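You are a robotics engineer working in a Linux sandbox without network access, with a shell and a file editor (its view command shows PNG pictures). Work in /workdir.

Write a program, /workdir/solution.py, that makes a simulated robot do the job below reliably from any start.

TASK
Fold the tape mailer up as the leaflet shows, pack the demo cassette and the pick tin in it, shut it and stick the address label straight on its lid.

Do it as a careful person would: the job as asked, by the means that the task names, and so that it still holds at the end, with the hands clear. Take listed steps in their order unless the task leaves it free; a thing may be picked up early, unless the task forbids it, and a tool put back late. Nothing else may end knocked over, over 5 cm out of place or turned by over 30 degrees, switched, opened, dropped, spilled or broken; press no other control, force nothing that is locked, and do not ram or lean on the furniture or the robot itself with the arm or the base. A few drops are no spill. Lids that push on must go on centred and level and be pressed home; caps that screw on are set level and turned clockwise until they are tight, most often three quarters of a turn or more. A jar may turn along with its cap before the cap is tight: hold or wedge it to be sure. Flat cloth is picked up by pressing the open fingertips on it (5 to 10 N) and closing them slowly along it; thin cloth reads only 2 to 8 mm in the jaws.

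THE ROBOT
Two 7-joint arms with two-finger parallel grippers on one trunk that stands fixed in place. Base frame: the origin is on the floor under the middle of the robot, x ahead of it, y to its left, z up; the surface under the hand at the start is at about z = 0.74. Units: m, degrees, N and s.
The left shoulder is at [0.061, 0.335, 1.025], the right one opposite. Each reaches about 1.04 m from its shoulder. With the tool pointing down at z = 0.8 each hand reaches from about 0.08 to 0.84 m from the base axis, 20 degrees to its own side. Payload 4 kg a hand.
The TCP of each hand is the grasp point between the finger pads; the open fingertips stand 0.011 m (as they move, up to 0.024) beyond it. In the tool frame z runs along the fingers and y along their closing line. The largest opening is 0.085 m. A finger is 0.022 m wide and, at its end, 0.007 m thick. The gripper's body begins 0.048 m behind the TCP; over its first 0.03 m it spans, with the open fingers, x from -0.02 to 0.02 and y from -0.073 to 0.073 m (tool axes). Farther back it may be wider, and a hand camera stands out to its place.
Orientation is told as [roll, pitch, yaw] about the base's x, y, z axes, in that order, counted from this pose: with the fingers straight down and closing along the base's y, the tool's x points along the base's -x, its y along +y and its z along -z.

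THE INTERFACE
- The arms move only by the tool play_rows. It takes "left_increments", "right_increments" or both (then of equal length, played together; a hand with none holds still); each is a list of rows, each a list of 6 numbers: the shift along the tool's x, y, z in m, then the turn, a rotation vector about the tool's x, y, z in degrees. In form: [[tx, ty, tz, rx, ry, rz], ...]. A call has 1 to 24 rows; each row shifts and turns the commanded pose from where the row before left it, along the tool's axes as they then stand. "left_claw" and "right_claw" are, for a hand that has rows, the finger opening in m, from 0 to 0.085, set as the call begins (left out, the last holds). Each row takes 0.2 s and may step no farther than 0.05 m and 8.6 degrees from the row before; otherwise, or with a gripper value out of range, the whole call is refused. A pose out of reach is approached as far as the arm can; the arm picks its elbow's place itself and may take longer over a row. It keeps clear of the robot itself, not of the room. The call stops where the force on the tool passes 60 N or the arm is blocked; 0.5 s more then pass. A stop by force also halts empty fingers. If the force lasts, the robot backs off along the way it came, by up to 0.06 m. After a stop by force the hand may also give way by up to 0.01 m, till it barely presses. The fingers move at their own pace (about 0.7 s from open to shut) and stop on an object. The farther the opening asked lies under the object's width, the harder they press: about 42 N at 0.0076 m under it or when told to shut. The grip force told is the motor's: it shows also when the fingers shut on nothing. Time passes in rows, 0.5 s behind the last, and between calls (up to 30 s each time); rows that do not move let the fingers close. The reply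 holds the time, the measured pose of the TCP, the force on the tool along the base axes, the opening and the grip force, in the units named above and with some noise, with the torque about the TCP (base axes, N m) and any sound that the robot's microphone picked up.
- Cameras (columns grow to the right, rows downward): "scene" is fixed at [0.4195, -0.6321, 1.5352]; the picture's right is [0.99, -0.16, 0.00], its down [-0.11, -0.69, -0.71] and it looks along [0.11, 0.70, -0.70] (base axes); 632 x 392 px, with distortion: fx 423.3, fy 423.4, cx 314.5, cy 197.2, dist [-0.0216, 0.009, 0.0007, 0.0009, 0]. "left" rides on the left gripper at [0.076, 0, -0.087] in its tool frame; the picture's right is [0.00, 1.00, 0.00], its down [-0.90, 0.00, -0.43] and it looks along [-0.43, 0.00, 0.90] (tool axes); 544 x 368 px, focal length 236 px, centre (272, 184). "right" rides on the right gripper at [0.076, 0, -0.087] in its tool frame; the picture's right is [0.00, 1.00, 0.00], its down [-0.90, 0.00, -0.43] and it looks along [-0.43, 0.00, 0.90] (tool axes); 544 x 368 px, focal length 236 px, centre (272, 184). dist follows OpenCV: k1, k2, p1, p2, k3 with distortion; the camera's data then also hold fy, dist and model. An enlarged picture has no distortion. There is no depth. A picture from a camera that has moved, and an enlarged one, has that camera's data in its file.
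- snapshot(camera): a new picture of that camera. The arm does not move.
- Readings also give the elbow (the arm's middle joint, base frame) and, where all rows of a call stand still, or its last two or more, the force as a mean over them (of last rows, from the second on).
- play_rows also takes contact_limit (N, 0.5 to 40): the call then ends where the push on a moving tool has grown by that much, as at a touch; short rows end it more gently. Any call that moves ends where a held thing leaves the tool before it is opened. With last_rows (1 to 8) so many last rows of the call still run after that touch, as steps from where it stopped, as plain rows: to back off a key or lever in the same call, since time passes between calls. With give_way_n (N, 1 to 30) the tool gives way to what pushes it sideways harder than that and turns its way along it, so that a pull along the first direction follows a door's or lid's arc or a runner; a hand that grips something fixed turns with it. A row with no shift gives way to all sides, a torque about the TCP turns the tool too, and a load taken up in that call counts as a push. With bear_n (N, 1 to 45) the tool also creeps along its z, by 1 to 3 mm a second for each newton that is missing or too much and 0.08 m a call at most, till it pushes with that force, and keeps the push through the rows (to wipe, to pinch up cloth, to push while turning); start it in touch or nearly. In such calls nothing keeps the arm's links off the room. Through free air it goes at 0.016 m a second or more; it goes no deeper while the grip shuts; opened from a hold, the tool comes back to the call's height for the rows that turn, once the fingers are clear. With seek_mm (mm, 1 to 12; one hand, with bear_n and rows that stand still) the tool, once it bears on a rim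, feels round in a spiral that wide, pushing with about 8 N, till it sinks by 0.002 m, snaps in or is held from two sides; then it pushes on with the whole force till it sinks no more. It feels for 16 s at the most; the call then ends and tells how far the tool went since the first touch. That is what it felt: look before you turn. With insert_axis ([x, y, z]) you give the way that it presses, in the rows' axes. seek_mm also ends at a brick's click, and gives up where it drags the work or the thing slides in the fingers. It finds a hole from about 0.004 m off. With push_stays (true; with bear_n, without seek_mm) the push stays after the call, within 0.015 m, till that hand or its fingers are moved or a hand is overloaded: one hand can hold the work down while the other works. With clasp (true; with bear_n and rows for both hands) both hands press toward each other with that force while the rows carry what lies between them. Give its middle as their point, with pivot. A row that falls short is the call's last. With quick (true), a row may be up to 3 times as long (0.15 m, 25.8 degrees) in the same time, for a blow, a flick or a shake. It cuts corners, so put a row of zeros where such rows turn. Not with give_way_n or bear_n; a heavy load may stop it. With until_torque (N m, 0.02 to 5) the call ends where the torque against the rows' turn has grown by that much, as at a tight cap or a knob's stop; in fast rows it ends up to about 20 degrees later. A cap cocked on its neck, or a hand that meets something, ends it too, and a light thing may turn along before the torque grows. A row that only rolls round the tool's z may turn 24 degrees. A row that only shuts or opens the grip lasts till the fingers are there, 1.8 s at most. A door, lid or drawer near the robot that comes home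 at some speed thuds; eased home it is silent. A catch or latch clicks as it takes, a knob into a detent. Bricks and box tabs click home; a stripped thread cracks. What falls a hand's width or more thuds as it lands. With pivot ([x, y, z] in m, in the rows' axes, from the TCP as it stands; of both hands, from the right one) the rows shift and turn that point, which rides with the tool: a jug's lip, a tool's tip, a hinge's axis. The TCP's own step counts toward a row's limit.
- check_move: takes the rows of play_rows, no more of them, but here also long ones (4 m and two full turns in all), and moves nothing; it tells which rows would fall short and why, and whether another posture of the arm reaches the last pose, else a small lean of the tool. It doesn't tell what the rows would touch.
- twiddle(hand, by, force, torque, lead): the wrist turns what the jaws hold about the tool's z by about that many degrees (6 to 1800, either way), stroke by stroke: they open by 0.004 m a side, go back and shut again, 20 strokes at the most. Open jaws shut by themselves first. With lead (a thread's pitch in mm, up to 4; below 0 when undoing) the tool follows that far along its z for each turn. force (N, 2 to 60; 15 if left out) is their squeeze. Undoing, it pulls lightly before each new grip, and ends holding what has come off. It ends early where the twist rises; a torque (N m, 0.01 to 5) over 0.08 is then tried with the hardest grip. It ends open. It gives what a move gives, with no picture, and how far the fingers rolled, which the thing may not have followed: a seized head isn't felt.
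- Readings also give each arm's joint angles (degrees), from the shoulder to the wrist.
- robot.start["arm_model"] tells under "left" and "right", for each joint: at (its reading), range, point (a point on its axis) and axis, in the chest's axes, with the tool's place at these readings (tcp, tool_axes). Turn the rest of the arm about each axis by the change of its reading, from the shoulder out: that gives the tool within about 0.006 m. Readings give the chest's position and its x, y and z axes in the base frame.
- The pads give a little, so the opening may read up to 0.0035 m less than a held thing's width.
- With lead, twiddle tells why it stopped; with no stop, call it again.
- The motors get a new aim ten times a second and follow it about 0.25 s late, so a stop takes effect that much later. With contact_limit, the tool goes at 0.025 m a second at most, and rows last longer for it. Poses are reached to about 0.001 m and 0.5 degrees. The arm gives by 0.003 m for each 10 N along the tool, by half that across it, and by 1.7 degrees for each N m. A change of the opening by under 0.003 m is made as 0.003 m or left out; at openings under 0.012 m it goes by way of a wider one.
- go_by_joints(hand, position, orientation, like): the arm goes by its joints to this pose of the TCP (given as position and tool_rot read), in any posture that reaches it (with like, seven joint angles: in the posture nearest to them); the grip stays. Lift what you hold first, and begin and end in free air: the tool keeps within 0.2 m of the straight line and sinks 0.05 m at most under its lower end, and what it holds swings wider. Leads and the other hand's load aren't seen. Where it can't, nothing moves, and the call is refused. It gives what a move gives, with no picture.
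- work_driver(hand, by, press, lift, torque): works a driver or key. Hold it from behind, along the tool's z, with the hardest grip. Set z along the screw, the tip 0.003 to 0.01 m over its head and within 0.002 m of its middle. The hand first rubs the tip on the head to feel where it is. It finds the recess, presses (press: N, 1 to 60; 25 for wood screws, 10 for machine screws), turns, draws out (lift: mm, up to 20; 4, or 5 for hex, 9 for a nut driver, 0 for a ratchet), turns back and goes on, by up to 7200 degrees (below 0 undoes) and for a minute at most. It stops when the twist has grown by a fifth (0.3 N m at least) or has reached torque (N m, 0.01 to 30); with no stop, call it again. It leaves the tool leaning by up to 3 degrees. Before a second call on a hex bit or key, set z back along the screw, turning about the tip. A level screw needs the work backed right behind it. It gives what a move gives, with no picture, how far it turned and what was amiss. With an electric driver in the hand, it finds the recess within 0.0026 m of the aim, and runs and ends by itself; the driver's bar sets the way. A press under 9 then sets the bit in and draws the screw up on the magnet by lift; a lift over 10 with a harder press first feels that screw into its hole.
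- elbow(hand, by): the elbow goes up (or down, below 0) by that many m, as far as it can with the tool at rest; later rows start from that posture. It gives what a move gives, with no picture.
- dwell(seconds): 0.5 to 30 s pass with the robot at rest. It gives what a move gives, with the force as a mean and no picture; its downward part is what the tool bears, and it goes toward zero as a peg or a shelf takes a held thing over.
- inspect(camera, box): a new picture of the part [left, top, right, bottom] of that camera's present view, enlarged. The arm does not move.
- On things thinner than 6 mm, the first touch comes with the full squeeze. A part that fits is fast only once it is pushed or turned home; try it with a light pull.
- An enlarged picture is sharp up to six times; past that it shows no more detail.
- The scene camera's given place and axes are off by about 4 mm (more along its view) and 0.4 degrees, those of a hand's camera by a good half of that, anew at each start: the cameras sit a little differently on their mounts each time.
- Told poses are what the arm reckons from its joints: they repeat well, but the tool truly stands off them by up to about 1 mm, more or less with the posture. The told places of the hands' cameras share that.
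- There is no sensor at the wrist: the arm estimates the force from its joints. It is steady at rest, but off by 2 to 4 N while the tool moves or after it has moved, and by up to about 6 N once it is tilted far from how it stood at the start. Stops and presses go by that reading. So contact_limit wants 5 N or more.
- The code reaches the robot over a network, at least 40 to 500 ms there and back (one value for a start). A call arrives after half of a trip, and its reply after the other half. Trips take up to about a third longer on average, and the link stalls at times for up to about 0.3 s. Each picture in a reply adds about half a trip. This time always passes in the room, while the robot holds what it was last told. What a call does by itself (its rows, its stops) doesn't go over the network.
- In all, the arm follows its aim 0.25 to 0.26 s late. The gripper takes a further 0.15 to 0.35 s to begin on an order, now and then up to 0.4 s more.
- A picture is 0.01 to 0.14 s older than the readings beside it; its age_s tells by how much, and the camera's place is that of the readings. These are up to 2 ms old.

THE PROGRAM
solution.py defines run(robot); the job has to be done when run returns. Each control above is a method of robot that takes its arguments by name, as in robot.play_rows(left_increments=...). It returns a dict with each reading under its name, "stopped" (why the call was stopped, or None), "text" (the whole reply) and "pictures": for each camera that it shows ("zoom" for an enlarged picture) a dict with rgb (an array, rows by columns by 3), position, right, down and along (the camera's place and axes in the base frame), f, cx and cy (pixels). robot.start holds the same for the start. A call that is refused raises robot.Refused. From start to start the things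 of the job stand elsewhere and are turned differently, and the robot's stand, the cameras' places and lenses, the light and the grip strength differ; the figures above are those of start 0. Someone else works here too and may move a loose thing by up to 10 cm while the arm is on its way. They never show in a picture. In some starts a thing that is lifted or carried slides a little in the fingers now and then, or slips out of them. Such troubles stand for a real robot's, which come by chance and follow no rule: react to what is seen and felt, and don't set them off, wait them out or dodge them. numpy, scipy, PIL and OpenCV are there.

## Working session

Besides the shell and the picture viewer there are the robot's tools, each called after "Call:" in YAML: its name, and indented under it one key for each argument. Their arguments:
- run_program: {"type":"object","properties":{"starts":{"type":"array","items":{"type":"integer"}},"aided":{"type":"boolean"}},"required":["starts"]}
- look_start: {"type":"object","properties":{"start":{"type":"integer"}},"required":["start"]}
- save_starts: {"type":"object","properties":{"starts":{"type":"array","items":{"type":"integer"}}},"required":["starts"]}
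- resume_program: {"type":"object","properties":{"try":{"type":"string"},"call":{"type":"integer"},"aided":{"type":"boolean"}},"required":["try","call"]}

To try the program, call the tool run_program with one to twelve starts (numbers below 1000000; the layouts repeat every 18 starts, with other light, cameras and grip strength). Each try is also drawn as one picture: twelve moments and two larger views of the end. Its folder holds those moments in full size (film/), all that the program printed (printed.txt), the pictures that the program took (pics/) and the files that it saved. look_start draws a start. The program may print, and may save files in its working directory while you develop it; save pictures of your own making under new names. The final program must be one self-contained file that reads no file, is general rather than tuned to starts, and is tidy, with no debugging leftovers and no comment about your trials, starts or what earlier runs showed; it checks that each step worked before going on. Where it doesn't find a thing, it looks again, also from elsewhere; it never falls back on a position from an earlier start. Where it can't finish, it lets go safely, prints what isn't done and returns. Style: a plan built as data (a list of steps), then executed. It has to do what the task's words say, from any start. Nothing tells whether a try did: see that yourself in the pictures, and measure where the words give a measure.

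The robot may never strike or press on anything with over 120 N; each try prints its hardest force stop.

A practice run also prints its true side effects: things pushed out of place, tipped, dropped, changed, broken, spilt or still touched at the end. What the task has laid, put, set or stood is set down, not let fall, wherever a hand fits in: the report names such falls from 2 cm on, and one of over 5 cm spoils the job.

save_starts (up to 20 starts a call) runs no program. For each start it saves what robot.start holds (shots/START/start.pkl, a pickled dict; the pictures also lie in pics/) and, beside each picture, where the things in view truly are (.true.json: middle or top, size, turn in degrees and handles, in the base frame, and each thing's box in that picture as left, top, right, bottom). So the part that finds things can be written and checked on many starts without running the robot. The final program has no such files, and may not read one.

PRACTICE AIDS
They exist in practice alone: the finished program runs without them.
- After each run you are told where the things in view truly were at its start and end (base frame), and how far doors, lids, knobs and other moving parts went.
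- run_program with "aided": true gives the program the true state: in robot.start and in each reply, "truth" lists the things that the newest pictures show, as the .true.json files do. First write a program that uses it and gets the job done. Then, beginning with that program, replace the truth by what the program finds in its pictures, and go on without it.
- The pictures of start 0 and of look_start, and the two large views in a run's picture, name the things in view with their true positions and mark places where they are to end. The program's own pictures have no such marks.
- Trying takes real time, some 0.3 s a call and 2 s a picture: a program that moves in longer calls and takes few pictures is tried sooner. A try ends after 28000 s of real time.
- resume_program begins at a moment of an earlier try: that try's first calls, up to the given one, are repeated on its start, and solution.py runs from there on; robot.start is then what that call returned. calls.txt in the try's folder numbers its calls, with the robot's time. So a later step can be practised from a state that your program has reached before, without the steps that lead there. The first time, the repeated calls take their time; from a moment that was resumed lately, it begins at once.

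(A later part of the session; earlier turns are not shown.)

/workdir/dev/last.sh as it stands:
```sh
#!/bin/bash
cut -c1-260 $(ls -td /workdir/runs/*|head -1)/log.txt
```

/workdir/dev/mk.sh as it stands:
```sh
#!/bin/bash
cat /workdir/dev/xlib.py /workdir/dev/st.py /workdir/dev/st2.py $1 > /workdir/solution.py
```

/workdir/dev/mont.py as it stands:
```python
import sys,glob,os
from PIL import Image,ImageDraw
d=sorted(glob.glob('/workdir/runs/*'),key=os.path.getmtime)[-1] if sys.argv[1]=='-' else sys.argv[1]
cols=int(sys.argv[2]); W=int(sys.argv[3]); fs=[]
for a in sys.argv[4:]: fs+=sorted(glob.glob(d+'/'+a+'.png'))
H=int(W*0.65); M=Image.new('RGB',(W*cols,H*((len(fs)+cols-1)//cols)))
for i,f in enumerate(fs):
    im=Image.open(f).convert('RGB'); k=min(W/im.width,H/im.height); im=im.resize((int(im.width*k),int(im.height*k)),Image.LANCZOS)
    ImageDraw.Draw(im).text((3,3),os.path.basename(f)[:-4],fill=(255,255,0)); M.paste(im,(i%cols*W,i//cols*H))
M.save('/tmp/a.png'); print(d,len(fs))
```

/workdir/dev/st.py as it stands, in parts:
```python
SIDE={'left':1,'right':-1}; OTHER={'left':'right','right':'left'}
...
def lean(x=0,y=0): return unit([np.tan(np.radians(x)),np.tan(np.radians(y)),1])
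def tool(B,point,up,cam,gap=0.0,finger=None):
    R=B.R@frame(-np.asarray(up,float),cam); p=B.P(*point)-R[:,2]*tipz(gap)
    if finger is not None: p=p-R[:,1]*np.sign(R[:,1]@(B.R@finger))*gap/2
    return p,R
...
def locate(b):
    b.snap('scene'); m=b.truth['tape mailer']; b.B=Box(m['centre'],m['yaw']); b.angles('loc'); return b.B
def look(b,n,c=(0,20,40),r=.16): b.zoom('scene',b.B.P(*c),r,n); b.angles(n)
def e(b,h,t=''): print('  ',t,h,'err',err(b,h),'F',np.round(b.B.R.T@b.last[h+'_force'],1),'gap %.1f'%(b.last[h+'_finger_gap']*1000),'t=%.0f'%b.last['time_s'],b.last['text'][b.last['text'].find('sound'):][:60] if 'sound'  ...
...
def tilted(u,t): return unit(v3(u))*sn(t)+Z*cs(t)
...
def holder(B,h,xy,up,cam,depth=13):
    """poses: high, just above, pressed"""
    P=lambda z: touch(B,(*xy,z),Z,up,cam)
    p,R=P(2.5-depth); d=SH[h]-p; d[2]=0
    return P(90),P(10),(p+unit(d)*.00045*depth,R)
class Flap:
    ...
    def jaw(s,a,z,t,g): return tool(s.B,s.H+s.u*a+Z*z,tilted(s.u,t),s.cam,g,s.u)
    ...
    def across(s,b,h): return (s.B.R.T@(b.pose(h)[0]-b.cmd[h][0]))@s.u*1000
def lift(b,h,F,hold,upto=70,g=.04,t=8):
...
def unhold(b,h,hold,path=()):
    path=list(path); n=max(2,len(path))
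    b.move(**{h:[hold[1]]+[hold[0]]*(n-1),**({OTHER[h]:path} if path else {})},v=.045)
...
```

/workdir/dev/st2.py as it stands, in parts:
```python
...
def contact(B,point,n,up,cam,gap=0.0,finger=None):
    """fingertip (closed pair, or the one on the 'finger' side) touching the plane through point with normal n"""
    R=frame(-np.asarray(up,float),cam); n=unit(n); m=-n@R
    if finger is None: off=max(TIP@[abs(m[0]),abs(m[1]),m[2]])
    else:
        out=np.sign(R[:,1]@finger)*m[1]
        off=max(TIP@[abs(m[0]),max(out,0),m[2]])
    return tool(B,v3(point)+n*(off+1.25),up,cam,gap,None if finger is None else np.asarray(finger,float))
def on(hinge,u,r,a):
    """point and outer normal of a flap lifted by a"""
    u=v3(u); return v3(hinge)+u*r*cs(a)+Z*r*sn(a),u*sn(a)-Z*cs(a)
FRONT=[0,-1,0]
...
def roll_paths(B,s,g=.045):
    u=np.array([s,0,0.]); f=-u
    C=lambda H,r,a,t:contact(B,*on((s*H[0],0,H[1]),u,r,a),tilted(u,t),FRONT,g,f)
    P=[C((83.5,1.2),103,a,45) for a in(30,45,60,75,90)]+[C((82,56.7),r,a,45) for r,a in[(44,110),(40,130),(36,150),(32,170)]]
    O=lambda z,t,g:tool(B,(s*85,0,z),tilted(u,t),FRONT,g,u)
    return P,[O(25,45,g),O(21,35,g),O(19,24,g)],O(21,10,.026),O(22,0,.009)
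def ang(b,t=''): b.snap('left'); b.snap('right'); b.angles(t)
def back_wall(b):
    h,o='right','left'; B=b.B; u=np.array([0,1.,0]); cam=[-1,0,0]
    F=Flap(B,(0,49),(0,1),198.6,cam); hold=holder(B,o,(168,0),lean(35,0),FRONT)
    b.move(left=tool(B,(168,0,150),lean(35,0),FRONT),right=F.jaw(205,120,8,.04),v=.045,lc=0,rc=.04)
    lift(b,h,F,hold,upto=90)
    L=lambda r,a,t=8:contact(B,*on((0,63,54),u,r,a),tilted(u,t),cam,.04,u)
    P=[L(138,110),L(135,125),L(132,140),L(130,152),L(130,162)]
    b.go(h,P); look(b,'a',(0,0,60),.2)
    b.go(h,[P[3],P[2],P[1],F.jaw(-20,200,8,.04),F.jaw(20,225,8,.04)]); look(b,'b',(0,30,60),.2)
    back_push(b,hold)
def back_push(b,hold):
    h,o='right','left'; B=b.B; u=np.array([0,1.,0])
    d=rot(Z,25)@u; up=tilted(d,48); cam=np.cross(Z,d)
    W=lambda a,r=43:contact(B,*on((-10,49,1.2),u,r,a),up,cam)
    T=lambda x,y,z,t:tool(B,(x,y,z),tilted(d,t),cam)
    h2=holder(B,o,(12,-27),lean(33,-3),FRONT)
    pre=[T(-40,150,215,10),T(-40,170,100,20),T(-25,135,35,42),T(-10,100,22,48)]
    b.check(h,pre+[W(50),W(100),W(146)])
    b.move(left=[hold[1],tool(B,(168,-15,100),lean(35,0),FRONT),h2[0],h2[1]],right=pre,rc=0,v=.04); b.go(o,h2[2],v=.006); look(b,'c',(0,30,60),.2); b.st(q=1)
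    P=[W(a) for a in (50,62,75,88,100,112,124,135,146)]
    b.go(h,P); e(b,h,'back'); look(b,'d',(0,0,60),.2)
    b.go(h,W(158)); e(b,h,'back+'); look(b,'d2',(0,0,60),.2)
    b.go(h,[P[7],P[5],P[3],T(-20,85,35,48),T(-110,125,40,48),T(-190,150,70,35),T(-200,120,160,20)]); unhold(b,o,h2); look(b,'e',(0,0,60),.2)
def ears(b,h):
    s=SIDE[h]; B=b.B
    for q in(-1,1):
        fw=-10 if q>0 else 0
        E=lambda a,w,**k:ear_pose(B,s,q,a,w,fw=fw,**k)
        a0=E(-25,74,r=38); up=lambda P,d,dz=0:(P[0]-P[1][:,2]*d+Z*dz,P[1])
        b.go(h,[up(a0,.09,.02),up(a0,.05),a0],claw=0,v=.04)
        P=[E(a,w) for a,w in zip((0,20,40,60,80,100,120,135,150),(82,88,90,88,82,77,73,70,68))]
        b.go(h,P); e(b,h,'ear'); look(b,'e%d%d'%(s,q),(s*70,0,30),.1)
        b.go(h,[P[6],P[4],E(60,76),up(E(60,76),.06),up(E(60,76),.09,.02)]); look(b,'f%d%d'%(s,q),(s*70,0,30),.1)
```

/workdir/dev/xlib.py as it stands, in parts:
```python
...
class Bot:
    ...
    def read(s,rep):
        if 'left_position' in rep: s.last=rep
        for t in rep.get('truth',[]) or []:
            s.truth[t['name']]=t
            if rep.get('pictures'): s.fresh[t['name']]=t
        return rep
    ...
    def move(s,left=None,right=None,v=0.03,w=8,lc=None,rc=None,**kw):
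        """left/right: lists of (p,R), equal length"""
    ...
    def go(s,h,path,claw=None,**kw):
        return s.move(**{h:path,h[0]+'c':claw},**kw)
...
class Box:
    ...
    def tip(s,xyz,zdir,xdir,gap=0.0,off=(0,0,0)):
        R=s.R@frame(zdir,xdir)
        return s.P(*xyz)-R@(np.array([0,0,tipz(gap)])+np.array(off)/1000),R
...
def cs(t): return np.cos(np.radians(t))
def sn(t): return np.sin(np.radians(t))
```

Call:
resume_program:
  try: "019_start9"
  call: 23
  aided: true

```text
start 9: the program crashed; ended at 75 s after 20 calls; force stops 0; side effects: post box is still touched; post box flap is still touched; picture: runs/023_start9/film.png
truly, at the start (base frame, m): tape mailer middle [0.494, 0.085, 0.741], turned 153.0 degrees; demo cassette middle [0.575, 0.369, 0.786], turned 9.0 degrees; tape mailer inside top [0.492, 0.082, 0.743], turned 153.0 degrees; pick tin middle [0.587, 0.3, 0.76], turned 9.0 degrees; address label middle [0.46, -0.27, 0.816], turned -75.0 degrees; order board middle [0.58, 0.339, 0.751], turned 9.0 degrees; tape mailer right front ear middle [0.438, 0.198, 0.741], turned to -0.0 degrees (shut 90.0, open 0.0); tape mailer front wall middle [0.529, 0.153, 0.741], turned to 0.0 degrees (shut 90.0, open 0.0); tape mailer lid middle [0.426, -0.05, 0.741], turned to -0.0 degrees (shut 90.0, open 0.0); tape mailer left lid wing middle [0.507, -0.091, 0.741], turned to 0.0 degrees (shut 90.0, open 0.0); tape mailer tuck flap middle [0.393, -0.113, 0.741], turned to -0.0 degrees (shut 90.0, open 0.0); tape mailer left front ear middle [0.618, 0.107, 0.741], turned to -0.0 degrees (shut 90.0, open 0.0); label feeder middle [0.513, -0.256, 0.777], turned -75.0 degrees; tape mailer back wall middle [0.46, 0.017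, 0.741], turned to -0.0 degrees (shut 90.0, open 0.0); tape mailer right outer wall middle [0.395, 0.136, 0.741], turned to -0.0 degrees (shut 90.0, open 0.0); tape mailer left back ear middle [0.55, -0.027, 0.741], turned to 0.0 degrees (shut 90.0, open 0.0)
truly, at the end (base frame, m): tape mailer middle [0.534, 0.038, 0.741], turned 94.0 degrees; demo cassette middle [0.575, 0.369, 0.786], turned 9.0 degrees; tape mailer inside top [0.53, 0.038, 0.743], turned 94.0 degrees; pick tin middle [0.587, 0.3, 0.76], turned 9.0 degrees; address label middle [0.46, -0.27, 0.816], turned -75.0 degrees; tape mailer front wall middle [0.591, 0.042, 0.768], turned to 73.4 degrees (shut 90.0, open 0.0); tape mailer left lid wing middle [0.448, -0.059, 0.832], turned to 0.2 degrees (shut 90.0, open 0.0); tape mailer right front ear middle [0.584, 0.143, 0.766], turned to -0.5 degrees (shut 90.0, open 0.0); tape mailer lid middle [0.442, 0.032, 0.831], turned to -25.8 degrees (shut 90.0, open 0.0); tape mailer back wall middle [0.479, 0.035, 0.768], turned to 76.0 degrees (shut 90.0, open 0.0); tape mailer left back ear middle [0.486, -0.066, 0.767], turned to -0.3 degrees (shut 90.0, open 0.0); tape mailer right outer wall middle [0.527, 0.149, 0.742], turned to 0.1 degrees (shut 90.0, open 0.0); tape mailer right back ear middle [0.473, 0.135, 0.767], turned to -0.3 degrees (shut 90.0, open 0.0); tape mailer tuck flap middle [0.397, 0.029, 0.886], turned to 0.0 degrees (shut 90.0, open 0.0); tape mailer right wall top middle [0.525, 0.18, 0.742], turned to -0.4 degrees (shut 90.0, open 0.0); tape mailer left front ear middle [0.597, -0.059, 0.766], turned to -0.5 degrees (shut 90.0, open 0.0)
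truly, parts that move: tape mailer right front ear turns from 90 (shut) to 0 (open) degrees: -0 at the start, -0.6 to -0 on the way, -0.5 at the end; tape mailer front wall turns from 90 (shut) to 0 (open) degrees: 0 at the start, 0 to 73.8 on the way, 73.4 at the end; tape mailer lid turns from 90 (shut) to 0 (open) degrees: -0 at the start, -65.5 to 15.6 on the way, -25.8 at the end; tape mailer left lid wing turns from 90 (shut) to 0 (open) degrees: 0 at the start, 0 to 0.2 on the way, 0.2 at the end; tape mailer tuck flap turns from 90 (shut) to 0 (open) degrees: -0 at the start, -7 to 5.2 on the way, 0 at the end; tape mailer left front ear turns from 90 (shut) to 0 (open) degrees: -0 at the start, -0.6 to -0 on the way, -0.5 at the end; tape mailer back wall turns from 90 (shut) to 0 (open) degrees: -0 at the start, -0 to 140.5 on the way, 76 at the end; tape mailer right outer wall turns from 90 (shut) to 0 (open) degrees: -0 at the start, -0 to 0.2 on the way, 0.1 at the end
Traceback (most recent call last):
  File "solution.py", line 258, in run
    back_wall(b); B=locate(b)
    ~~~~~~~~~^^^
  File "solution.py", line 232, in back_wall
    back_push(b,hold)
    ~~~~~~~~~^^^^^^^^
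  File "solution.py", line 245, in back_push
    b.go(h,[P[7],P[5],P[3],T(-20,85,35,48),T(-110,125,40,48),T(-190,150,70,35),T(-200,120,160,20)]); unhold(b,o,h2); look(b,'e',(0,0,60),.2)
    ~~~~^^^^^^^^^^^^^^^^^^^^^^^^^^^^^^^^^^^^^^^^^^^^^^^^^^^^^^^^^^^^^^^^^^^^^^^^^^^^^^^^^^^^^^^^^^^
  File "solution.py", line 67, in go
    return s.move(**{h:path,h[0]+'c':claw},**kw)
           ~~~~~~^^^^^^^^^^^^^^^^^^^^^^^^^^^^^^^
  File "solution.py", line 60, in move
    if 'out of reach' in rep['text']: s.st('SHORT',q=1); raise Exception('short')
                                                         ^^^^^^^^^^^^^^^^^^^^^^^^
Exception: short
```

```bash
cd /workdir/dev; ./last.sh; python3 mont.py - 3 480 a b c d d2 e 2>&1 | tail -1
```

```text
loc front=74 [0.529, 0.039, 0.742] 90.0
   hold left err [-0.5 -5.2 10.5] F [-1.2 -2.9 18.1] gap 0.0 t=50 
   down right err [-0.1 -1.   0.1] F [-1.3 -0.5  1.2] gap 40.0 t=50 
   in right err [-0.8  2.6 -0.3] F [-3.   6.   1.5] gap 41.2 t=52 
   lifted right err [-0.1 -1.5  0.8] F [0.1 0.8 2. ] gap 40.0 t=57 
a front=74 lid=12 tuckflap=-7 [0.529, 0.039, 0.741] 90.0
b front=74 lid=4 [0.529, 0.039, 0.742] 90.0
CHECK  every row is in reach
c back=65 front=74 lid=4 [0.529, 0.039, 0.741] 90.0
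 t=68/77 | l [ 13.4 -25.5   3.8] F[-1.2, 0.5, 15.6] g0.0 q[-8, 58, -31, 91, -14, 32, 4] | r [-10.2  99.9  22. ] F[0.7, -2.2, -0.9] g0.0 q[69, 50, 11, 136, -27, -48, -104]
   back right err [0.6 1.7 4.8] F [-2.8  7.9  9.2] gap 0.0 t=71 
d back=133 front=73 lid=-55 +lidwing=-3 [0.534, 0.038, 0.741] 94.0
   back+ right err [0.9 3.1 8.1] F [-3.  10.6 14.8] gap 0.0 t=72 
d2 back=140 front=73 -backear=-11 lid=-66 +backear=-11 +lidwing=-5 [0.534, 0.038, 0.741] 94.0
TEXT right hand out of reach, approached as far as the arm can: row 7 (row 7: joint 4 at its end (1 is at the shoulder); short by 0.023 m and 0.0 degrees)
SHORT t=75/100 | l [ 14.4 -27.8   3.7] F[2.8, 0.7, 15.4] g0.0 q[-8, 58, -31, 91, -14, 32, 4] | r [-66.5 105.   38. ] F[0.6, -2.4, -0.7] g0.0 q[56, 48, 2, 145, -24, -59, -99]
/workdir/runs/023_start9 5
```

View /tmp/a.png

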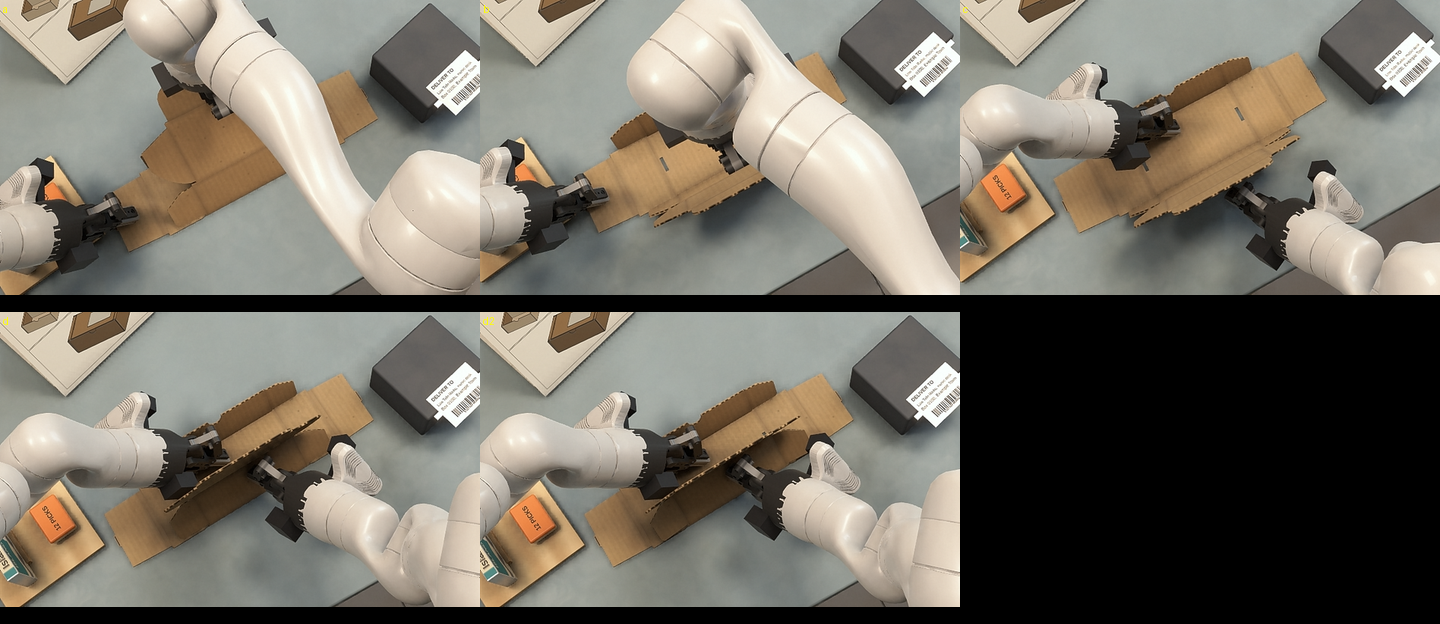

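```bash
cd /workdir/dev
python3 - <<'E'
s=open('st2.py').read()
a=s.index('def back_wall'); z=s.index('def ears')
s=s[:a]+'''def back_wall(b):
    h,o='right','left'; B=b.B; u=np.array([0,1.,0]); cam=[-1,0,0]
    F=Flap(B,(0,49),(0,1),198.6,cam); hold=holder(B,o,(168,0),lean(35,0),FRONT)
    b.move(left=tool(B,(168,0,150),lean(35,0),FRONT),right=F.jaw(205,120,8,.04),v=.045,lc=0,rc=.04)
    lift(b,h,F,hold,upto=70)
    b.go(h,[F.jaw(130,150,8,.04),F.jaw(185,135,8,.04),F.jaw(190,160,8,.04)]); 
    b.go(h,[F.tip(200,160,12)]*4+[F.tip(200,85,12)],claw=0); look(b,'a',(0,50,60),.2)
    A=lambda r,a:contact(B,*on((0,49,1.2),u,r,a),tilted(u,12),cam) if a>=100 else F.tip(r*cs(a)+10,r*sn(a),12)
    P=[A(183,a) for a in range(30,120,10)]+[A(170,120),A(150,128),A(125,135),A(100,141),A(90,147)]
    b.go(h,P); e(b,h,'back'); look(b,'b',(0,0,60),.2)
    b.go(h,A(85,156)); e(b,h,'back+'); look(b,'b2',(0,0,60),.2)
    b.go(h,[P[-3],P[-4],P[-5],A(183,100),A(183,80),A(186,68),F.tip(95,190,12),F.tip(100,230,12)]); unhold(b,o,hold,[tool(B,(-170,130,230),lean(-20,0),[-1,-1,0])]); look(b,'c',(0,0,60),.2)
def side(b,h):
    s=SIDE[h]; B=b.B; u=np.array([s,0,0.]); g=.045
    F=Flap(B,(s*83.5,0),(s,0),117.5,FRONT); t=8; L=F.L
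    b.go(h,[F.jaw(L+7,110,t,g),F.jaw(L+7,9,t,g)],claw=g,v=.045)
    b.go(h,F.jaw(L+7,-.7,t,g),v=.006); b.go(h,F.jaw(L-5,-.7,t,g),v=.003); e(b,h,'in')
    shift=float(np.clip(F.across(b,h)-3.7,-3,3)); path=[]
    for a in [2,4,7,10,14,18,24,30,40,50,60,70]:
        i=np.interp(a,[0,30,60],[5,4,1.5]); dz=np.interp(a,[30,90],[3,5])
        path.append(F.jaw(shift+L*cs(a)-i-(dz-3)*sn(t),2.3+L*sn(a)-dz,t,g))
    b.go(h,path); look(b,'g%d'%s,(s*70,0,50),.12)
    P,Q,c,d=roll_paths(B,s)
    up=lambda P,d,dz=0:(P[0]-P[1][:,2]*d+Z*dz,P[1])
    b.go(h,[F.jaw(85,88,t,g),F.jaw(115,75,t,g),F.jaw(130,105,t,g),up(P[0],.05,.015),up(P[0],.03,0),P[0]]); look(b,'h%d'%s,(s*70,0,50),.12)
    b.go(h,P[1:5]); e(b,h,'up'); look(b,'i%d'%s,(s*70,0,50),.12)
    b.go(h,P[5:]); e(b,h,'over'); look(b,'j%d'%s,(s*70,0,50),.12)
    b.go(h,Q); e(b,h,'down'); look(b,'k%d'%s,(s*70,0,50),.12)
    b.go(h,[c,c],claw=.026); e(b,h,'26'); look(b,'l%d'%s,(s*70,0,50),.12)
    b.go(h,[d,d,d],claw=.004); e(b,h,'shut'); look(b,'m%d'%s,(s*70,0,50),.12)
    b.go(h,[d,d],claw=.035); b.go(h,[up(d,.06),tool(B,(s*170,-20,130),lean(s*30,0),FRONT)]); look(b,'n%d'%s,(s*70,0,50),.12)
'''+s[z:]
s=s.replace("O=lambda z,t,g:tool(B,(s*85,0,z),tilted(u,t),FRONT,g,u)","O=lambda z,t,g:tool(B,(s*85,0,z),lean(s*t,-10*(45-t)/45),FRONT,g,u)")
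open('st2.py','w').write(s)
E
cat > e18.py <<'E'
def run(robot):
    b=Bot(robot); B=locate(b)
    back_wall(b); B=locate(b)
    hold=holder(B,'right',(-52,-8),lean(-35,-5),FRONT)
    b.go('right',[tool(B,(-170,-8,170),lean(-35,-5),FRONT),hold[0],hold[1]],claw=0,v=.045); b.go('right',hold[2],v=.006); e(b,'right','hold')
    ears(b,'left'); side(b,'left')
E
./mk.sh e18.py
```

```text
(no output)
```

Call:
resume_program:
  try: "019_start9"
  call: 23
  aided: true

```text
start 9: the program crashed; ended at 74 s after 16 calls; force stops 0; side effects: post box right inner is still touched; picture: runs/024_start9/film.png
truly, at the start (base frame, m): tape mailer middle [0.494, 0.085, 0.741], turned 153.0 degrees; demo cassette middle [0.575, 0.369, 0.786], turned 9.0 degrees; tape mailer inside top [0.492, 0.082, 0.743], turned 153.0 degrees; pick tin middle [0.587, 0.3, 0.76], turned 9.0 degrees; address label middle [0.46, -0.27, 0.816], turned -75.0 degrees; order board middle [0.58, 0.339, 0.751], turned 9.0 degrees; tape mailer right front ear middle [0.438, 0.198, 0.741], turned to -0.0 degrees (shut 90.0, open 0.0); tape mailer front wall middle [0.529, 0.153, 0.741], turned to 0.0 degrees (shut 90.0, open 0.0); tape mailer lid middle [0.426, -0.05, 0.741], turned to -0.0 degrees (shut 90.0, open 0.0); tape mailer left lid wing middle [0.507, -0.091, 0.741], turned to 0.0 degrees (shut 90.0, open 0.0); tape mailer tuck flap middle [0.393, -0.113, 0.741], turned to -0.0 degrees (shut 90.0, open 0.0); tape mailer left front ear middle [0.618, 0.107, 0.741], turned to -0.0 degrees (shut 90.0, open 0.0); label feeder middle [0.513, -0.256, 0.777], turned -75.0 degrees; tape mailer back wall middle [0.46, 0.017, 0.741], turned to -0.0 degrees (shut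 90.0, open 0.0); tape mailer right outer wall middle [0.395, 0.136, 0.741], turned to -0.0 degrees (shut 90.0, open 0.0); tape mailer left back ear middle [0.55, -0.027, 0.741], turned to 0.0 degrees (shut 90.0, open 0.0)
truly, at the end (base frame, m): tape mailer middle [0.532, 0.039, 0.742], turned 91.0 degrees; demo cassette middle [0.575, 0.369, 0.786], turned 9.0 degrees; tape mailer inside top [0.528, 0.039, 0.743], turned 91.0 degrees; pick tin middle [0.587, 0.3, 0.76], turned 9.0 degrees; address label middle [0.46, -0.27, 0.816], turned -75.0 degrees; tape mailer right inner wall middle [0.529, 0.211, 0.741], turned to 0.4 degrees (shut 90.0, open 0.0); tape mailer right wall top middle [0.53, 0.181, 0.741], turned to -0.4 degrees (shut 90.0, open 0.0); tape mailer right outer wall middle [0.53, 0.15, 0.742], turned to -0.0 degrees (shut 90.0, open 0.0); tape mailer right front ear middle [0.587, 0.141, 0.766], turned to -0.5 degrees (shut 90.0, open 0.0); tape mailer right back ear middle [0.457, 0.139, 0.751], turned to 0.6 degrees (shut 90.0, open 0.0); order board middle [0.58, 0.339, 0.751], turned 9.0 degrees; tape mailer right lid wing middle [0.386, 0.128, 0.779], turned to 0.1 degrees (shut 90.0, open 0.0); tape mailer front wall middle [0.589, 0.04, 0.768], turned to 73.7 degrees (shut 90.0, open 0.0); tape mailer tuck flap middle [0.322, 0.035, 0.806], turned to 1.1 degrees (shut 90.0, open 0.0); tape mailer back wall middle [0.457, 0.037, 0.751], turned to 20.2 degrees (shut 90.0, open 0.0); tape mailer lid middle [0.387, 0.036, 0.779], turned to 2.2 degrees (shut 90.0, open 0.0)
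truly, parts that move: tape mailer right front ear turns from 90 (shut) to 0 (open) degrees: -0 at the start, -0.6 to -0 on the way, -0.5 at the end; tape mailer front wall turns from 90 (shut) to 0 (open) degrees: 0 at the start, 0 to 73.8 on the way, 73.7 at the end; tape mailer lid turns from 90 (shut) to 0 (open) degrees: -0 at the start, -0 to 15.8 on the way, 2.2 at the end; tape mailer left lid wing turns from 90 (shut) to 0 (open) degrees: 0 at the start, 0 to 0.2 on the way, 0.2 at the end; tape mailer tuck flap turns from 90 (shut) to 0 (open) degrees: -0 at the start, -0.5 to 5.2 on the way, 1.1 at the end; tape mailer left front ear turns from 90 (shut) to 0 (open) degrees: -0 at the start, -0.6 to -0 on the way, -0.5 at the end; tape mailer back wall turns from 90 (shut) to 0 (open) degrees: -0 at the start, -0 to 57.4 on the way, 20.2 at the end; tape mailer right outer wall turns from 90 (shut) to 0 (open) degrees: -0 at the start, -0 to 0.3 on the way, -0 at the end
Traceback (most recent call last):
  File "solution.py", line 266, in run
    back_wall(b); B=locate(b)
    ~~~~~~~~~^^^
  File "solution.py", line 234, in back_wall
    b.go(h,[P[-3],P[-4],P[-5],A(183,100),A(183,80),A(186,68),F.tip(95,190,12),F.tip(100,230,12)]); unhold(b,o,hold,[tool(B,(-170,130,230),lean(-20,0),[-1,-1,0])]); look(b,'c',(0,0,60),.2)
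                                                                                                   ~~~~~~^^^^^^^^^^^^^^^^^^^^^^^^^^^^^^^^^^^^^^^^^^^^^^^^^^^^^^^^^
  File "solution.py", line 193, in unhold
    b.move(**{h:[hold[1]]+[hold[0]]*(n-1),**({OTHER[h]:path} if path else {})},v=.045)
    ~~~~~~^^^^^^^^^^^^^^^^^^^^^^^^^^^^^^^^^^^^^^^^^^^^^^^^^^^^^^^^^^^^^^^^^^^^^^^^^^^^
  File "solution.py", line 43, in move
    p,R=paths[h][i]
        ~~~~~~~~^^^
IndexError: list index out of range
```

```bash
cd /workdir/dev; ./last.sh; python3 mont.py - 4 400 c 'e1*' f11 '[g-n]1' 2>&1 | tail -1
```

```text
loc front=74 [0.529, 0.039, 0.742] 90.0
   hold left err [-0.5 -3.9 10.7] F [-0.6 -0.7 18.8] gap 0.0 t=50 
   down right err [ 0.2 -1.   0.6] F [-1.1 -0.3  0.9] gap 40.0 t=50 
   in right err [-0.9  2.6  0.1] F [-2.9  6.6  0.4] gap 41.2 t=52 
   lifted right err [-0.1 -0.6  0.3] F [-2.   1.5  0.9] gap 40.5 t=56 
a front=74 lid=2 [0.532, 0.039, 0.742] 91.0
   back right err [-1.  -1.5  0.5] F [-0.6 -0.6  0.2] gap 0.0 t=67 
b back=20 front=74 [0.532, 0.039, 0.742] 91.0
   back+ right err [-0.4 -1.4  0.3] F [-2.2 -0.4  0.6] gap 0.0 t=68 
b2 back=20 front=74 [0.532, 0.039, 0.742] 91.0
ValueError: cannot write empty image
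```

View /tmp/a.png

```bash
cd /workdir/dev; python3 - <<'E'
s=open('st2.py').read()
s=s.replace("b.go(h,[F.tip(200,160,12)]*4+[F.tip(200,85,12)],claw=0)","b.go(h,[F.tip(205,160,12)]*4+[F.tip(212,90,18),F.tip(212,40,22)],claw=0)")
s=s.replace("else F.tip(r*cs(a)+10,r*sn(a),12)","else F.tip(r*cs(a)+7,r*sn(a),np.interp(a,[40,90],[22,12]))")
s=s.replace("P=[A(183,a) for a in range(30,120,10)]","P=[A(183,a) for a in [13,20,*range(30,120,10)]]")
s=s.replace("unhold(b,o,hold,[tool(B,(-170,130,230),lean(-20,0),[-1,-1,0])])","unhold(b,o,hold,[tool(B,(-100,140,230),lean(-10,0),[-1,-.5,0]),tool(B,(-170,130,230),lean(-20,0),[-1,-1,0])])")
open('st2.py','w').write(s)
E
sed -i 's/^M.save/if fs: M.save/' mont.py; ./mk.sh e18.py
```

```text
(no output)
```

Call:
resume_program:
  try: "019_start9"
  call: 23
  aided: true

```text
start 9: the program ran to its end; ended at 130 s after 51 calls; force stops 1, the hardest at 70 N; side effects: post box is still touched; picture: runs/025_start9/film.png
truly, at the start (base frame, m): tape mailer middle [0.494, 0.085, 0.741], turned 153.0 degrees; demo cassette middle [0.575, 0.369, 0.786], turned 9.0 degrees; tape mailer inside top [0.492, 0.082, 0.743], turned 153.0 degrees; pick tin middle [0.587, 0.3, 0.76], turned 9.0 degrees; address label middle [0.46, -0.27, 0.816], turned -75.0 degrees; order board middle [0.58, 0.339, 0.751], turned 9.0 degrees; tape mailer right front ear middle [0.438, 0.198, 0.741], turned to -0.0 degrees (shut 90.0, open 0.0); tape mailer front wall middle [0.529, 0.153, 0.741], turned to 0.0 degrees (shut 90.0, open 0.0); tape mailer lid middle [0.426, -0.05, 0.741], turned to -0.0 degrees (shut 90.0, open 0.0); tape mailer left lid wing middle [0.507, -0.091, 0.741], turned to 0.0 degrees (shut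 90.0, open 0.0); tape mailer tuck flap middle [0.393, -0.113, 0.741], turned to -0.0 degrees (shut 90.0, open 0.0); tape mailer left front ear middle [0.618, 0.107, 0.741], turned to -0.0 degrees (shut 90.0, open 0.0); label feeder middle [0.513, -0.256, 0.777], turned -75.0 degrees; tape mailer back wall middle [0.46, 0.017, 0.741], turned to -0.0 degrees (shut 90.0, open 0.0); tape mailer right outer wall middle [0.395, 0.136, 0.741], turned to -0.0 degrees (shut 90.0, open 0.0); tape mailer left back ear middle [0.55, -0.027, 0.741], turned to 0.0 degrees (shut 90.0, open 0.0)
truly, at the end (base frame, m): tape mailer middle [0.532, 0.04, 0.741], turned 91.0 degrees; demo cassette middle [0.572, 0.349, 0.774], turned 14.0 degrees; tape mailer inside top [0.528, 0.04, 0.743], turned 91.0 degrees; pick tin middle [0.584, 0.302, 0.76], turned 14.0 degrees; address label middle [0.46, -0.27, 0.816], turned -75.0 degrees; tape mailer left outer wall middle [0.534, -0.071, 0.742], turned to 0.1 degrees (shut 90.0, open 0.0); tape mailer left front ear middle [0.595, -0.06, 0.765], turned to -0.5 degrees (shut 90.0, open 0.0); tape mailer left back ear middle [0.473, -0.063, 0.765], turned to -0.6 degrees (shut 90.0, open 0.0); tape mailer left wall top middle [0.535, -0.102, 0.742], turned to -0.0 degrees (shut 90.0, open 0.0); tape mailer front wall middle [0.593, 0.041, 0.766], turned to 63.3 degrees (shut 90.0, open 0.0); tape mailer back wall middle [0.471, 0.038, 0.766], turned to 63.3 degrees (shut 90.0, open 0.0); tape mailer left inner wall middle [0.536, -0.132, 0.742], turned to -0.0 degrees (shut 90.0, open 0.0); tape mailer left lid wing middle [0.446, -0.054, 0.836], turned to -0.1 degrees (shut 90.0, open 0.0); tape mailer lid middle [0.444, 0.038, 0.836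], turned to 8.7 degrees (shut 90.0, open 0.0); tape mailer right lid wing middle [0.442, 0.13, 0.836], turned to 1.3 degrees (shut 90.0, open 0.0); tape mailer right inner wall middle [0.529, 0.212, 0.742], turned to 0.3 degrees (shut 90.0, open 0.0)
truly, parts that move: tape mailer right front ear turns from 90 (shut) to 0 (open) degrees: -0 at the start, -0.6 to 150.3 on the way, 80.9 at the end; tape mailer front wall turns from 90 (shut) to 0 (open) degrees: 0 at the start, 0 to 73.8 on the way, 63.3 at the end; tape mailer lid turns from 90 (shut) to 0 (open) degrees: -0 at the start, -0 to 25.6 on the way, 8.7 at the end; tape mailer left lid wing turns from 90 (shut) to 0 (open) degrees: 0 at the start, -0.1 to 0.2 on the way, -0.1 at the end; tape mailer tuck flap turns from 90 (shut) to 0 (open) degrees: -0 at the start, -0.3 to 5.3 on the way, 1.3 at the end; tape mailer left front ear turns from 90 (shut) to 0 (open) degrees: -0 at the start, -0.6 to -0 on the way, -0.5 at the end; tape mailer back wall turns from 90 (shut) to 0 (open) degrees: -0 at the start, -0 to 141.5 on the way, 63.3 at the end; tape mailer right outer wall turns from 90 (shut) to 0 (open) degrees: -0 at the start, -0 to 0.2 on the way, 0.1 at the end
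```

```bash
cd /workdir/dev; ./last.sh; python3 mont.py - 4 400 c 'e1*' f11 '[g-n]1' 2>&1 | tail -1
```

```text
loc front=74 [0.529, 0.039, 0.742] 90.0
   hold left err [-0.5 -5.2 10.5] F [-1.2 -2.9 18.1] gap 0.0 t=50 
   down right err [-0.1 -1.   0.1] F [-1.3 -0.5  1.2] gap 40.0 t=50 
   in right err [-0.8  2.6 -0.3] F [-3.   6.   1.5] gap 41.2 t=52 
   lifted right err [-0.5 -0.6  0.4] F [-1.9  1.2  1.7] gap 40.5 t=56 
a front=74 lid=3 [0.532, 0.039, 0.742] 91.0
   back right err [ 0.2 -3.1  2.9] F [-1.6 -0.6  3.5] gap 0.0 t=70 
b back=138 front=74 lid=17 +backear=-3 [0.532, 0.039, 0.741] 91.0
   back+ right err [ 0.2 -4.   7.8] F [-2.6 -0.3 11.8] gap 0.0 t=71 
b2 back=142 front=65 lid=26 +backear=-9 [0.532, 0.039, 0.741] 91.0
c back=76 lid=10 [0.531, 0.039, 0.742] 91.0
loc back=76 lid=10 [0.531, 0.039, 0.742] 91.0
   hold right err [ 1.  -4.  10.4] F [-0.7 -0.3 16.2] gap 0.0 t=84 
   ear left err [-0.2 -0.5  0.6] F [-0.3  2.2  0.5] gap 0.0 t=90 
e1-1 back=76 front=64 +frontear=150 [0.531, 0.039, 0.741] 91.0
f1-1 back=76 front=63 lid=10 +frontear=81 [0.531, 0.039, 0.741] 91.0
   ear left err [0.1 0.6 0.5] F [ 1.4 -0.3  0.3] gap 0.0 t=98 
e11 back=64 front=63 lid=9 +backear=150 +frontear=81 [0.531, 0.039, 0.741] 91.0
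f11 back=63 front=63 lid=9 [0.531, 0.039, 0.741] 91.0
   in left err [ 5.1 -3.4  6.9] F [ 5.9  0.7 11.6] gap 47.2 t=107 
g1 back=63 front=63 +backear=78 +frontear=81 [0.531, 0.039, 0.741] 91.0
TEXT stopped in row 14 (left hand): the force on the tool passed its limit at 70 N (the readings are from after the stop); the commanded pose is now the measured one
STOP stopped in row 14 (left hand): the force on the tool passed its limit at 70
h1 back=63 front=63 [0.532, 0.04, 0.741] 91.0
   up left err [ 0.9 -1.1  2.6] F [ 1.2  1.2 -0.2] gap 41.6 t=117 
i1 back=63 front=63 +backear=78 +frontear=81 [0.532, 0.04, 0.741] 91.0
   over left err [-0.3  0.3  2.3] F [ 0.3  0.9 -0.4] gap 41.6 t=119 
j1 back=63 front=63 +backear=78 +frontear=81 [0.532, 0.04, 0.741] 91.0
   down left err [ 0.  -1.1  2.6] F [ 0.7  0.1 -1.3] gap 41.6 t=121 
k1 back=63 front=63 +backear=78 +frontear=81 [0.532, 0.04, 0.741] 91.0
   26 left err [ 0.2 -0.9  2.6] F [ 0.4  0.2 -0.6] gap 25.6 t=123 
l1 back=63 front=63 +backear=78 +frontear=81 [0.532, 0.04, 0.741] 91.0
   shut left err [ 0.  -0.7  2.9] F [-0.2  0.6 -0.2] gap 3.2 t=125 
m1 back=63 front=63 +backear=78 +frontear=81 [0.532, 0.04, 0.741] 91.0
n1 back=63 front=63 lid=9 [0.532, 0.04, 0.741] 91.0
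/workdir/runs/025_start9 12
```

View /tmp/a.png

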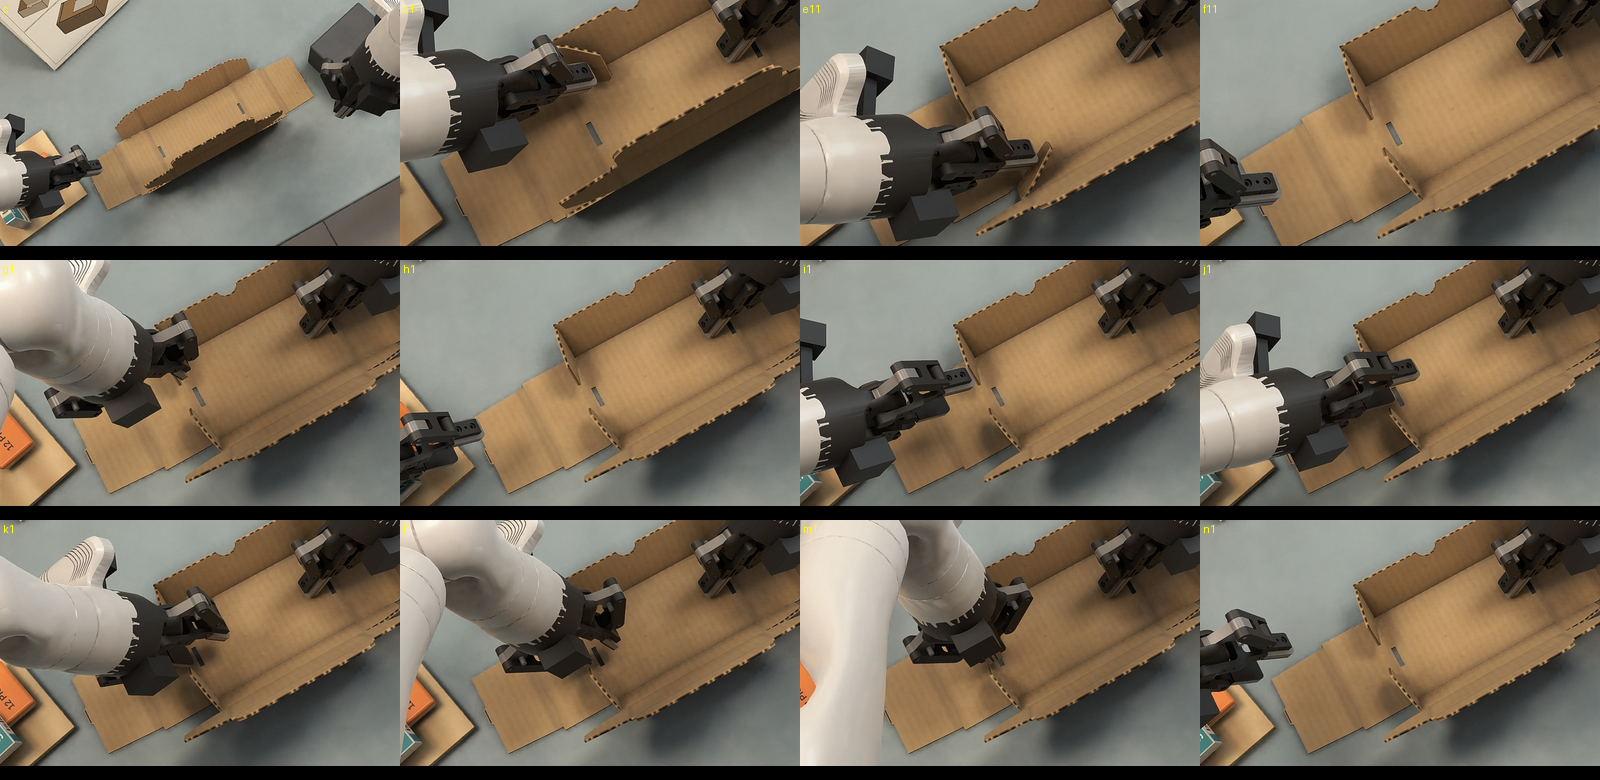

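```bash
cd /workdir/dev; sed -n 36,44p ../runs/025_start9/calls.txt
python3 - <<'E'
s=open('st2.py').read()
s=s.replace("P=[E(a,w) for a,w in zip((0,20,40,60,80,100,120,135,150),(82,88,90,88,82,77,73,70,68))]","P=[E(a,w,z=z) for a,w,z in zip((0,20,40,60,80,100,120,135,153),(82,88,90,88,84,80,78,76,76),(26,26,26,26,25,22,18,14,10))]")
a=s.index("    for a in [2,4,7,10,14,18,24,30,40,50,60,70]:"); z=s.index("    b.go(h,P[5:])")
s=s[:a]+'''    for a in [2,4,7,10,14,18,24,30,40,50,60,70,80,90]:
        i=np.interp(a,[0,20,40],[5,4,.5]); dz=np.interp(a,[30,90],[3,9]); t=np.interp(a,[14,50],[8,16])
        path.append(F.jaw(shift+L*cs(a)-i-(dz-3)*sn(t),2.3+L*sn(a)-dz,t,g))
    b.go(h,path); look(b,'g%d'%s,(s*70,0,50),.12)
    C=lambda r,a,t:contact(B,*on((s*82,0,56.7),u,r,a),tilted(u,t),FRONT,g,u)
    O=[C(50,105,12),C(50,120,8),C(50,135,5),C(49,150,5),C(48,165,5),C(46,180,5)]
    b.go(h,O); e(b,h,'first'); look(b,'h%d'%s,(s*70,0,50),.12)
    P,Q,c,d=roll_paths(B,s)
    up=lambda P,d,dz=0:(P[0]-P[1][:,2]*d+Z*dz,P[1])
    b.go(h,[O[3],O[1],F.jaw(20,105,10,g),F.jaw(60,100,15,g),F.jaw(75,130,20,g)]); look(b,'i%d'%s,(s*70,0,50),.12)
    U=lambda x,z:tool(B,(s*x,0,z),tilted(u,45),FRONT,g,-u)
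    b.go(h,[U(160,120),U(155,88),U(120,92),P[4]])
'''+s[z:]
s+='''
def carry(b,h,p1):
    s=SIDE[h]; B=locate(b); w=b.truth['tape mailer front wall']['now']
    G=lambda B,z,y=-49: tool(B,(24,y,z),Z,[s,0,0],.0)
    y=-49-35*cs(w)
    b.go(h,[G(B,110,y),G(B,75,y),G(B,26,y+2)],claw=.05,v=.04); b.go(h,[G(B,26)]*3,claw=0); e(b,h,'pinch')
    m=b.truth['tape mailer']; p0=np.array([*m['centre'][:2],m['yaw']])
    b.go(h,[G(Box(q[:2],q[2]),26.5) for q in np.linspace(p0,p1,5)[1:]],w=8,v=.02)
    B=Box(p1[:2],p1[2]); b.go(h,[G(B,26,-52)]*3,claw=.04); b.go(h,G(B,100,-54)); return locate(b)
'''
open('st2.py','w').write(s)
E
cat > e19.py <<'E'
def run(robot):
    b=Bot(robot); B=locate(b)
    b.go('left',tool(B,(130,-30,130),lean(20,0),FRONT),v=.045)
    B=carry(b,'left',np.array([.42,.03,90]))
    hold=holder(B,'right',(-52,-8),lean(-35,-5),FRONT)
    b.move(left=[tool(B,(100,-54,120),lean(10,0),[1,-1,0]),tool(B,(150,-60,120),lean(30,0),FRONT),tool(B,(160,-70,110),lean(42,0),FRONT)],right=[tool(B,(-170,-8,170),lean(-35,-5),FRONT),hold[0],hold[1]],rc=0,lc=0,v=.045); b.go('right',hold[2],v=.006); e(b,'right','hold')
    ears(b,'left'); side(b,'left')
E
./mk.sh e19.py
```

```text
36 69.9 s inspect
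37 71.0 s play_rows
38 71.2 s inspect
39 75.3 s play_rows
40 77.7 s play_rows
41 77.9 s inspect
42 78.3 s snapshot
43 82.3 s play_rows
44 83.8 s play_rows
```

Call:
resume_program:
  try: "025_start9"
  call: 40
  aided: true

```text
start 9: the program ran to its end; ended at 142 s after 43 calls; force stops 0; side effects: post box is still touched; picture: runs/026_start9/film.png
truly, at the start (base frame, m): tape mailer middle [0.494, 0.085, 0.741], turned 153.0 degrees; demo cassette middle [0.575, 0.369, 0.786], turned 9.0 degrees; tape mailer inside top [0.492, 0.082, 0.743], turned 153.0 degrees; pick tin middle [0.587, 0.3, 0.76], turned 9.0 degrees; address label middle [0.46, -0.27, 0.816], turned -75.0 degrees; order board middle [0.58, 0.339, 0.751], turned 9.0 degrees; tape mailer right front ear middle [0.438, 0.198, 0.741], turned to -0.0 degrees (shut 90.0, open 0.0); tape mailer front wall middle [0.529, 0.153, 0.741], turned to 0.0 degrees (shut 90.0, open 0.0); tape mailer lid middle [0.426, -0.05, 0.741], turned to -0.0 degrees (shut 90.0, open 0.0); tape mailer left lid wing middle [0.507, -0.091, 0.741], turned to 0.0 degrees (shut 90.0, open 0.0); tape mailer tuck flap middle [0.393, -0.113, 0.741], turned to -0.0 degrees (shut 90.0, open 0.0); tape mailer left front ear middle [0.618, 0.107, 0.741], turned to -0.0 degrees (shut 90.0, open 0.0); label feeder middle [0.513, -0.256, 0.777], turned -75.0 degrees; tape mailer back wall middle [0.46, 0.017, 0.741], turned to -0.0 degrees (shut 90.0, open 0.0); tape mailer right outer wall middle [0.395, 0.136, 0.741], turned to -0.0 degrees (shut 90.0, open 0.0); tape mailer left back ear middle [0.55, -0.027, 0.741], turned to 0.0 degrees (shut 90.0, open 0.0)
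truly, at the end (base frame, m): tape mailer middle [0.42, 0.029, 0.741], turned 90.0 degrees; demo cassette middle [0.575, 0.369, 0.786], turned 9.0 degrees; tape mailer inside top [0.416, 0.029, 0.743], turned 90.0 degrees; pick tin middle [0.587, 0.3, 0.76], turned 9.0 degrees; address label middle [0.46, -0.27, 0.816], turned -75.0 degrees; tape mailer left outer wall middle [0.421, -0.082, 0.742], turned to 0.1 degrees (shut 90.0, open 0.0); tape mailer left front ear middle [0.479, -0.071, 0.766], turned to -0.5 degrees (shut 90.0, open 0.0); tape mailer left back ear middle [0.361, -0.072, 0.765], turned to -0.6 degrees (shut 90.0, open 0.0); tape mailer left wall top middle [0.421, -0.112, 0.742], turned to -0.0 degrees (shut 90.0, open 0.0); tape mailer front wall middle [0.479, 0.03, 0.767], turned to 69.7 degrees (shut 90.0, open 0.0); tape mailer back wall middle [0.36, 0.029, 0.767], turned to 66.8 degrees (shut 90.0, open 0.0); tape mailer left inner wall middle [0.421, -0.142, 0.742], turned to -0.0 degrees (shut 90.0, open 0.0); tape mailer left lid wing middle [0.337, -0.063, 0.838], turned to -0.4 degrees (shut 90.0, open 0.0); tape mailer lid middle [0.337, 0.029, 0.838], turned to 8.3 degrees (shut 90.0, open 0.0); tape mailer right lid wing middle [0.337, 0.121, 0.838], turned to 0.8 degrees (shut 90.0, open 0.0); tape mailer right inner wall middle [0.42, 0.201, 0.742], turned to -0.8 degrees (shut 90.0, open 0.0)
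truly, parts that move: tape mailer right front ear turns from 90 (shut) to 0 (open) degrees: -0 at the start, -0.6 to 153 on the way, 66 at the end; tape mailer front wall turns from 90 (shut) to 0 (open) degrees: 0 at the start, 0 to 89.9 on the way, 69.7 at the end; tape mailer lid turns from 90 (shut) to 0 (open) degrees: -0 at the start, -0 to 25.6 on the way, 8.3 at the end; tape mailer left lid wing turns from 90 (shut) to 0 (open) degrees: 0 at the start, -0.4 to 0.2 on the way, -0.4 at the end; tape mailer tuck flap turns from 90 (shut) to 0 (open) degrees: -0 at the start, -0.3 to 5.3 on the way, 1.3 at the end; tape mailer left front ear turns from 90 (shut) to 0 (open) degrees: -0 at the start, -0.6 to -0 on the way, -0.5 at the end; tape mailer back wall turns from 90 (shut) to 0 (open) degrees: -0 at the start, -0 to 141.5 on the way, 66.8 at the end; tape mailer right outer wall turns from 90 (shut) to 0 (open) degrees: -0 at the start, -0 to 0.8 on the way, 0.8 at the end
```

```bash
cd /workdir/dev; ./last.sh; python3 mont.py - 3 480 f11 '[g-n]1' 2>&1 | tail -1
```

```text
loc back=76 front=63 lid=10 [0.531, 0.039, 0.742] 91.0
loc back=76 front=63 lid=10 [0.531, 0.039, 0.742] 91.0
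   pinch left err [-0.5  1.   0.9] F [-0.4  0.7  2.9] gap 2.8 t=86 
loc back=72 front=74 lid=9 [0.421, 0.03, 0.741] 90.0
   hold right err [ 1.1 -0.  10.1] F [ 0.7 -0.6 20.6] gap 0.0 t=97 
   ear left err [-0.4  1.1 -0.1] F [1.8 1.2 0.5] gap 0.0 t=101 
e1-1 back=72 front=70 +frontear=153 [0.421, 0.03, 0.741] 90.0
f1-1 back=72 front=68 lid=9 +frontear=79 [0.421, 0.03, 0.741] 90.0
   ear left err [-0.7  0.8 -0.4] F [2.9 0.3 0.2] gap 0.0 t=110 
e11 back=71 front=68 +backear=155 +frontear=79 [0.42, 0.03, 0.741] 90.0
f11 back=68 front=68 lid=8 [0.42, 0.03, 0.741] 90.0
   in left err [3.4 0.  1.6] F [ 7.5 -0.6  4.8] gap 47.2 t=118 
g1 back=68 front=68 lid=8 +backear=80 +frontear=79 [0.42, 0.029, 0.741] 90.0
   first left err [-0.4  0.6 -0.7] F [-0.4  0.4 -0.3] gap 45.6 t=124 
h1 back=68 front=68 lid=8 +backear=80 +frontear=79 [0.42, 0.029, 0.741] 90.0
i1 back=68 front=68 lid=8 +frontear=79 [0.42, 0.029, 0.741] 90.0
   over left err [-0.4  1.  -0.1] F [0.9 0.6 0.7] gap 45.6 t=132 
j1 back=68 front=68 +backear=80 +frontear=79 [0.42, 0.029, 0.741] 90.0
   down left err [-0.3  1.5  0.2] F [1.1 2.2 2.3] gap 47.6 t=134 
k1 back=67 front=70 +backear=86 +frontear=82 [0.42, 0.029, 0.741] 90.0
   26 left err [-0.4  0.2 -0.7] F [-0.2  0.6  0. ] gap 26.5 t=136 
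l1 back=67 front=71 +backear=80 +frontear=70 [0.42, 0.029, 0.741] 90.0
   shut left err [-0.   0.  -0.5] F [ 0.2  0.5 -1.1] gap 4.8 t=138 
m1 back=67 front=70 +backear=80 +frontear=68 [0.42, 0.029, 0.741] 90.0
n1 back=67 front=70 lid=8 [0.42, 0.029, 0.741] 90.0
/workdir/runs/026_start9 9
```

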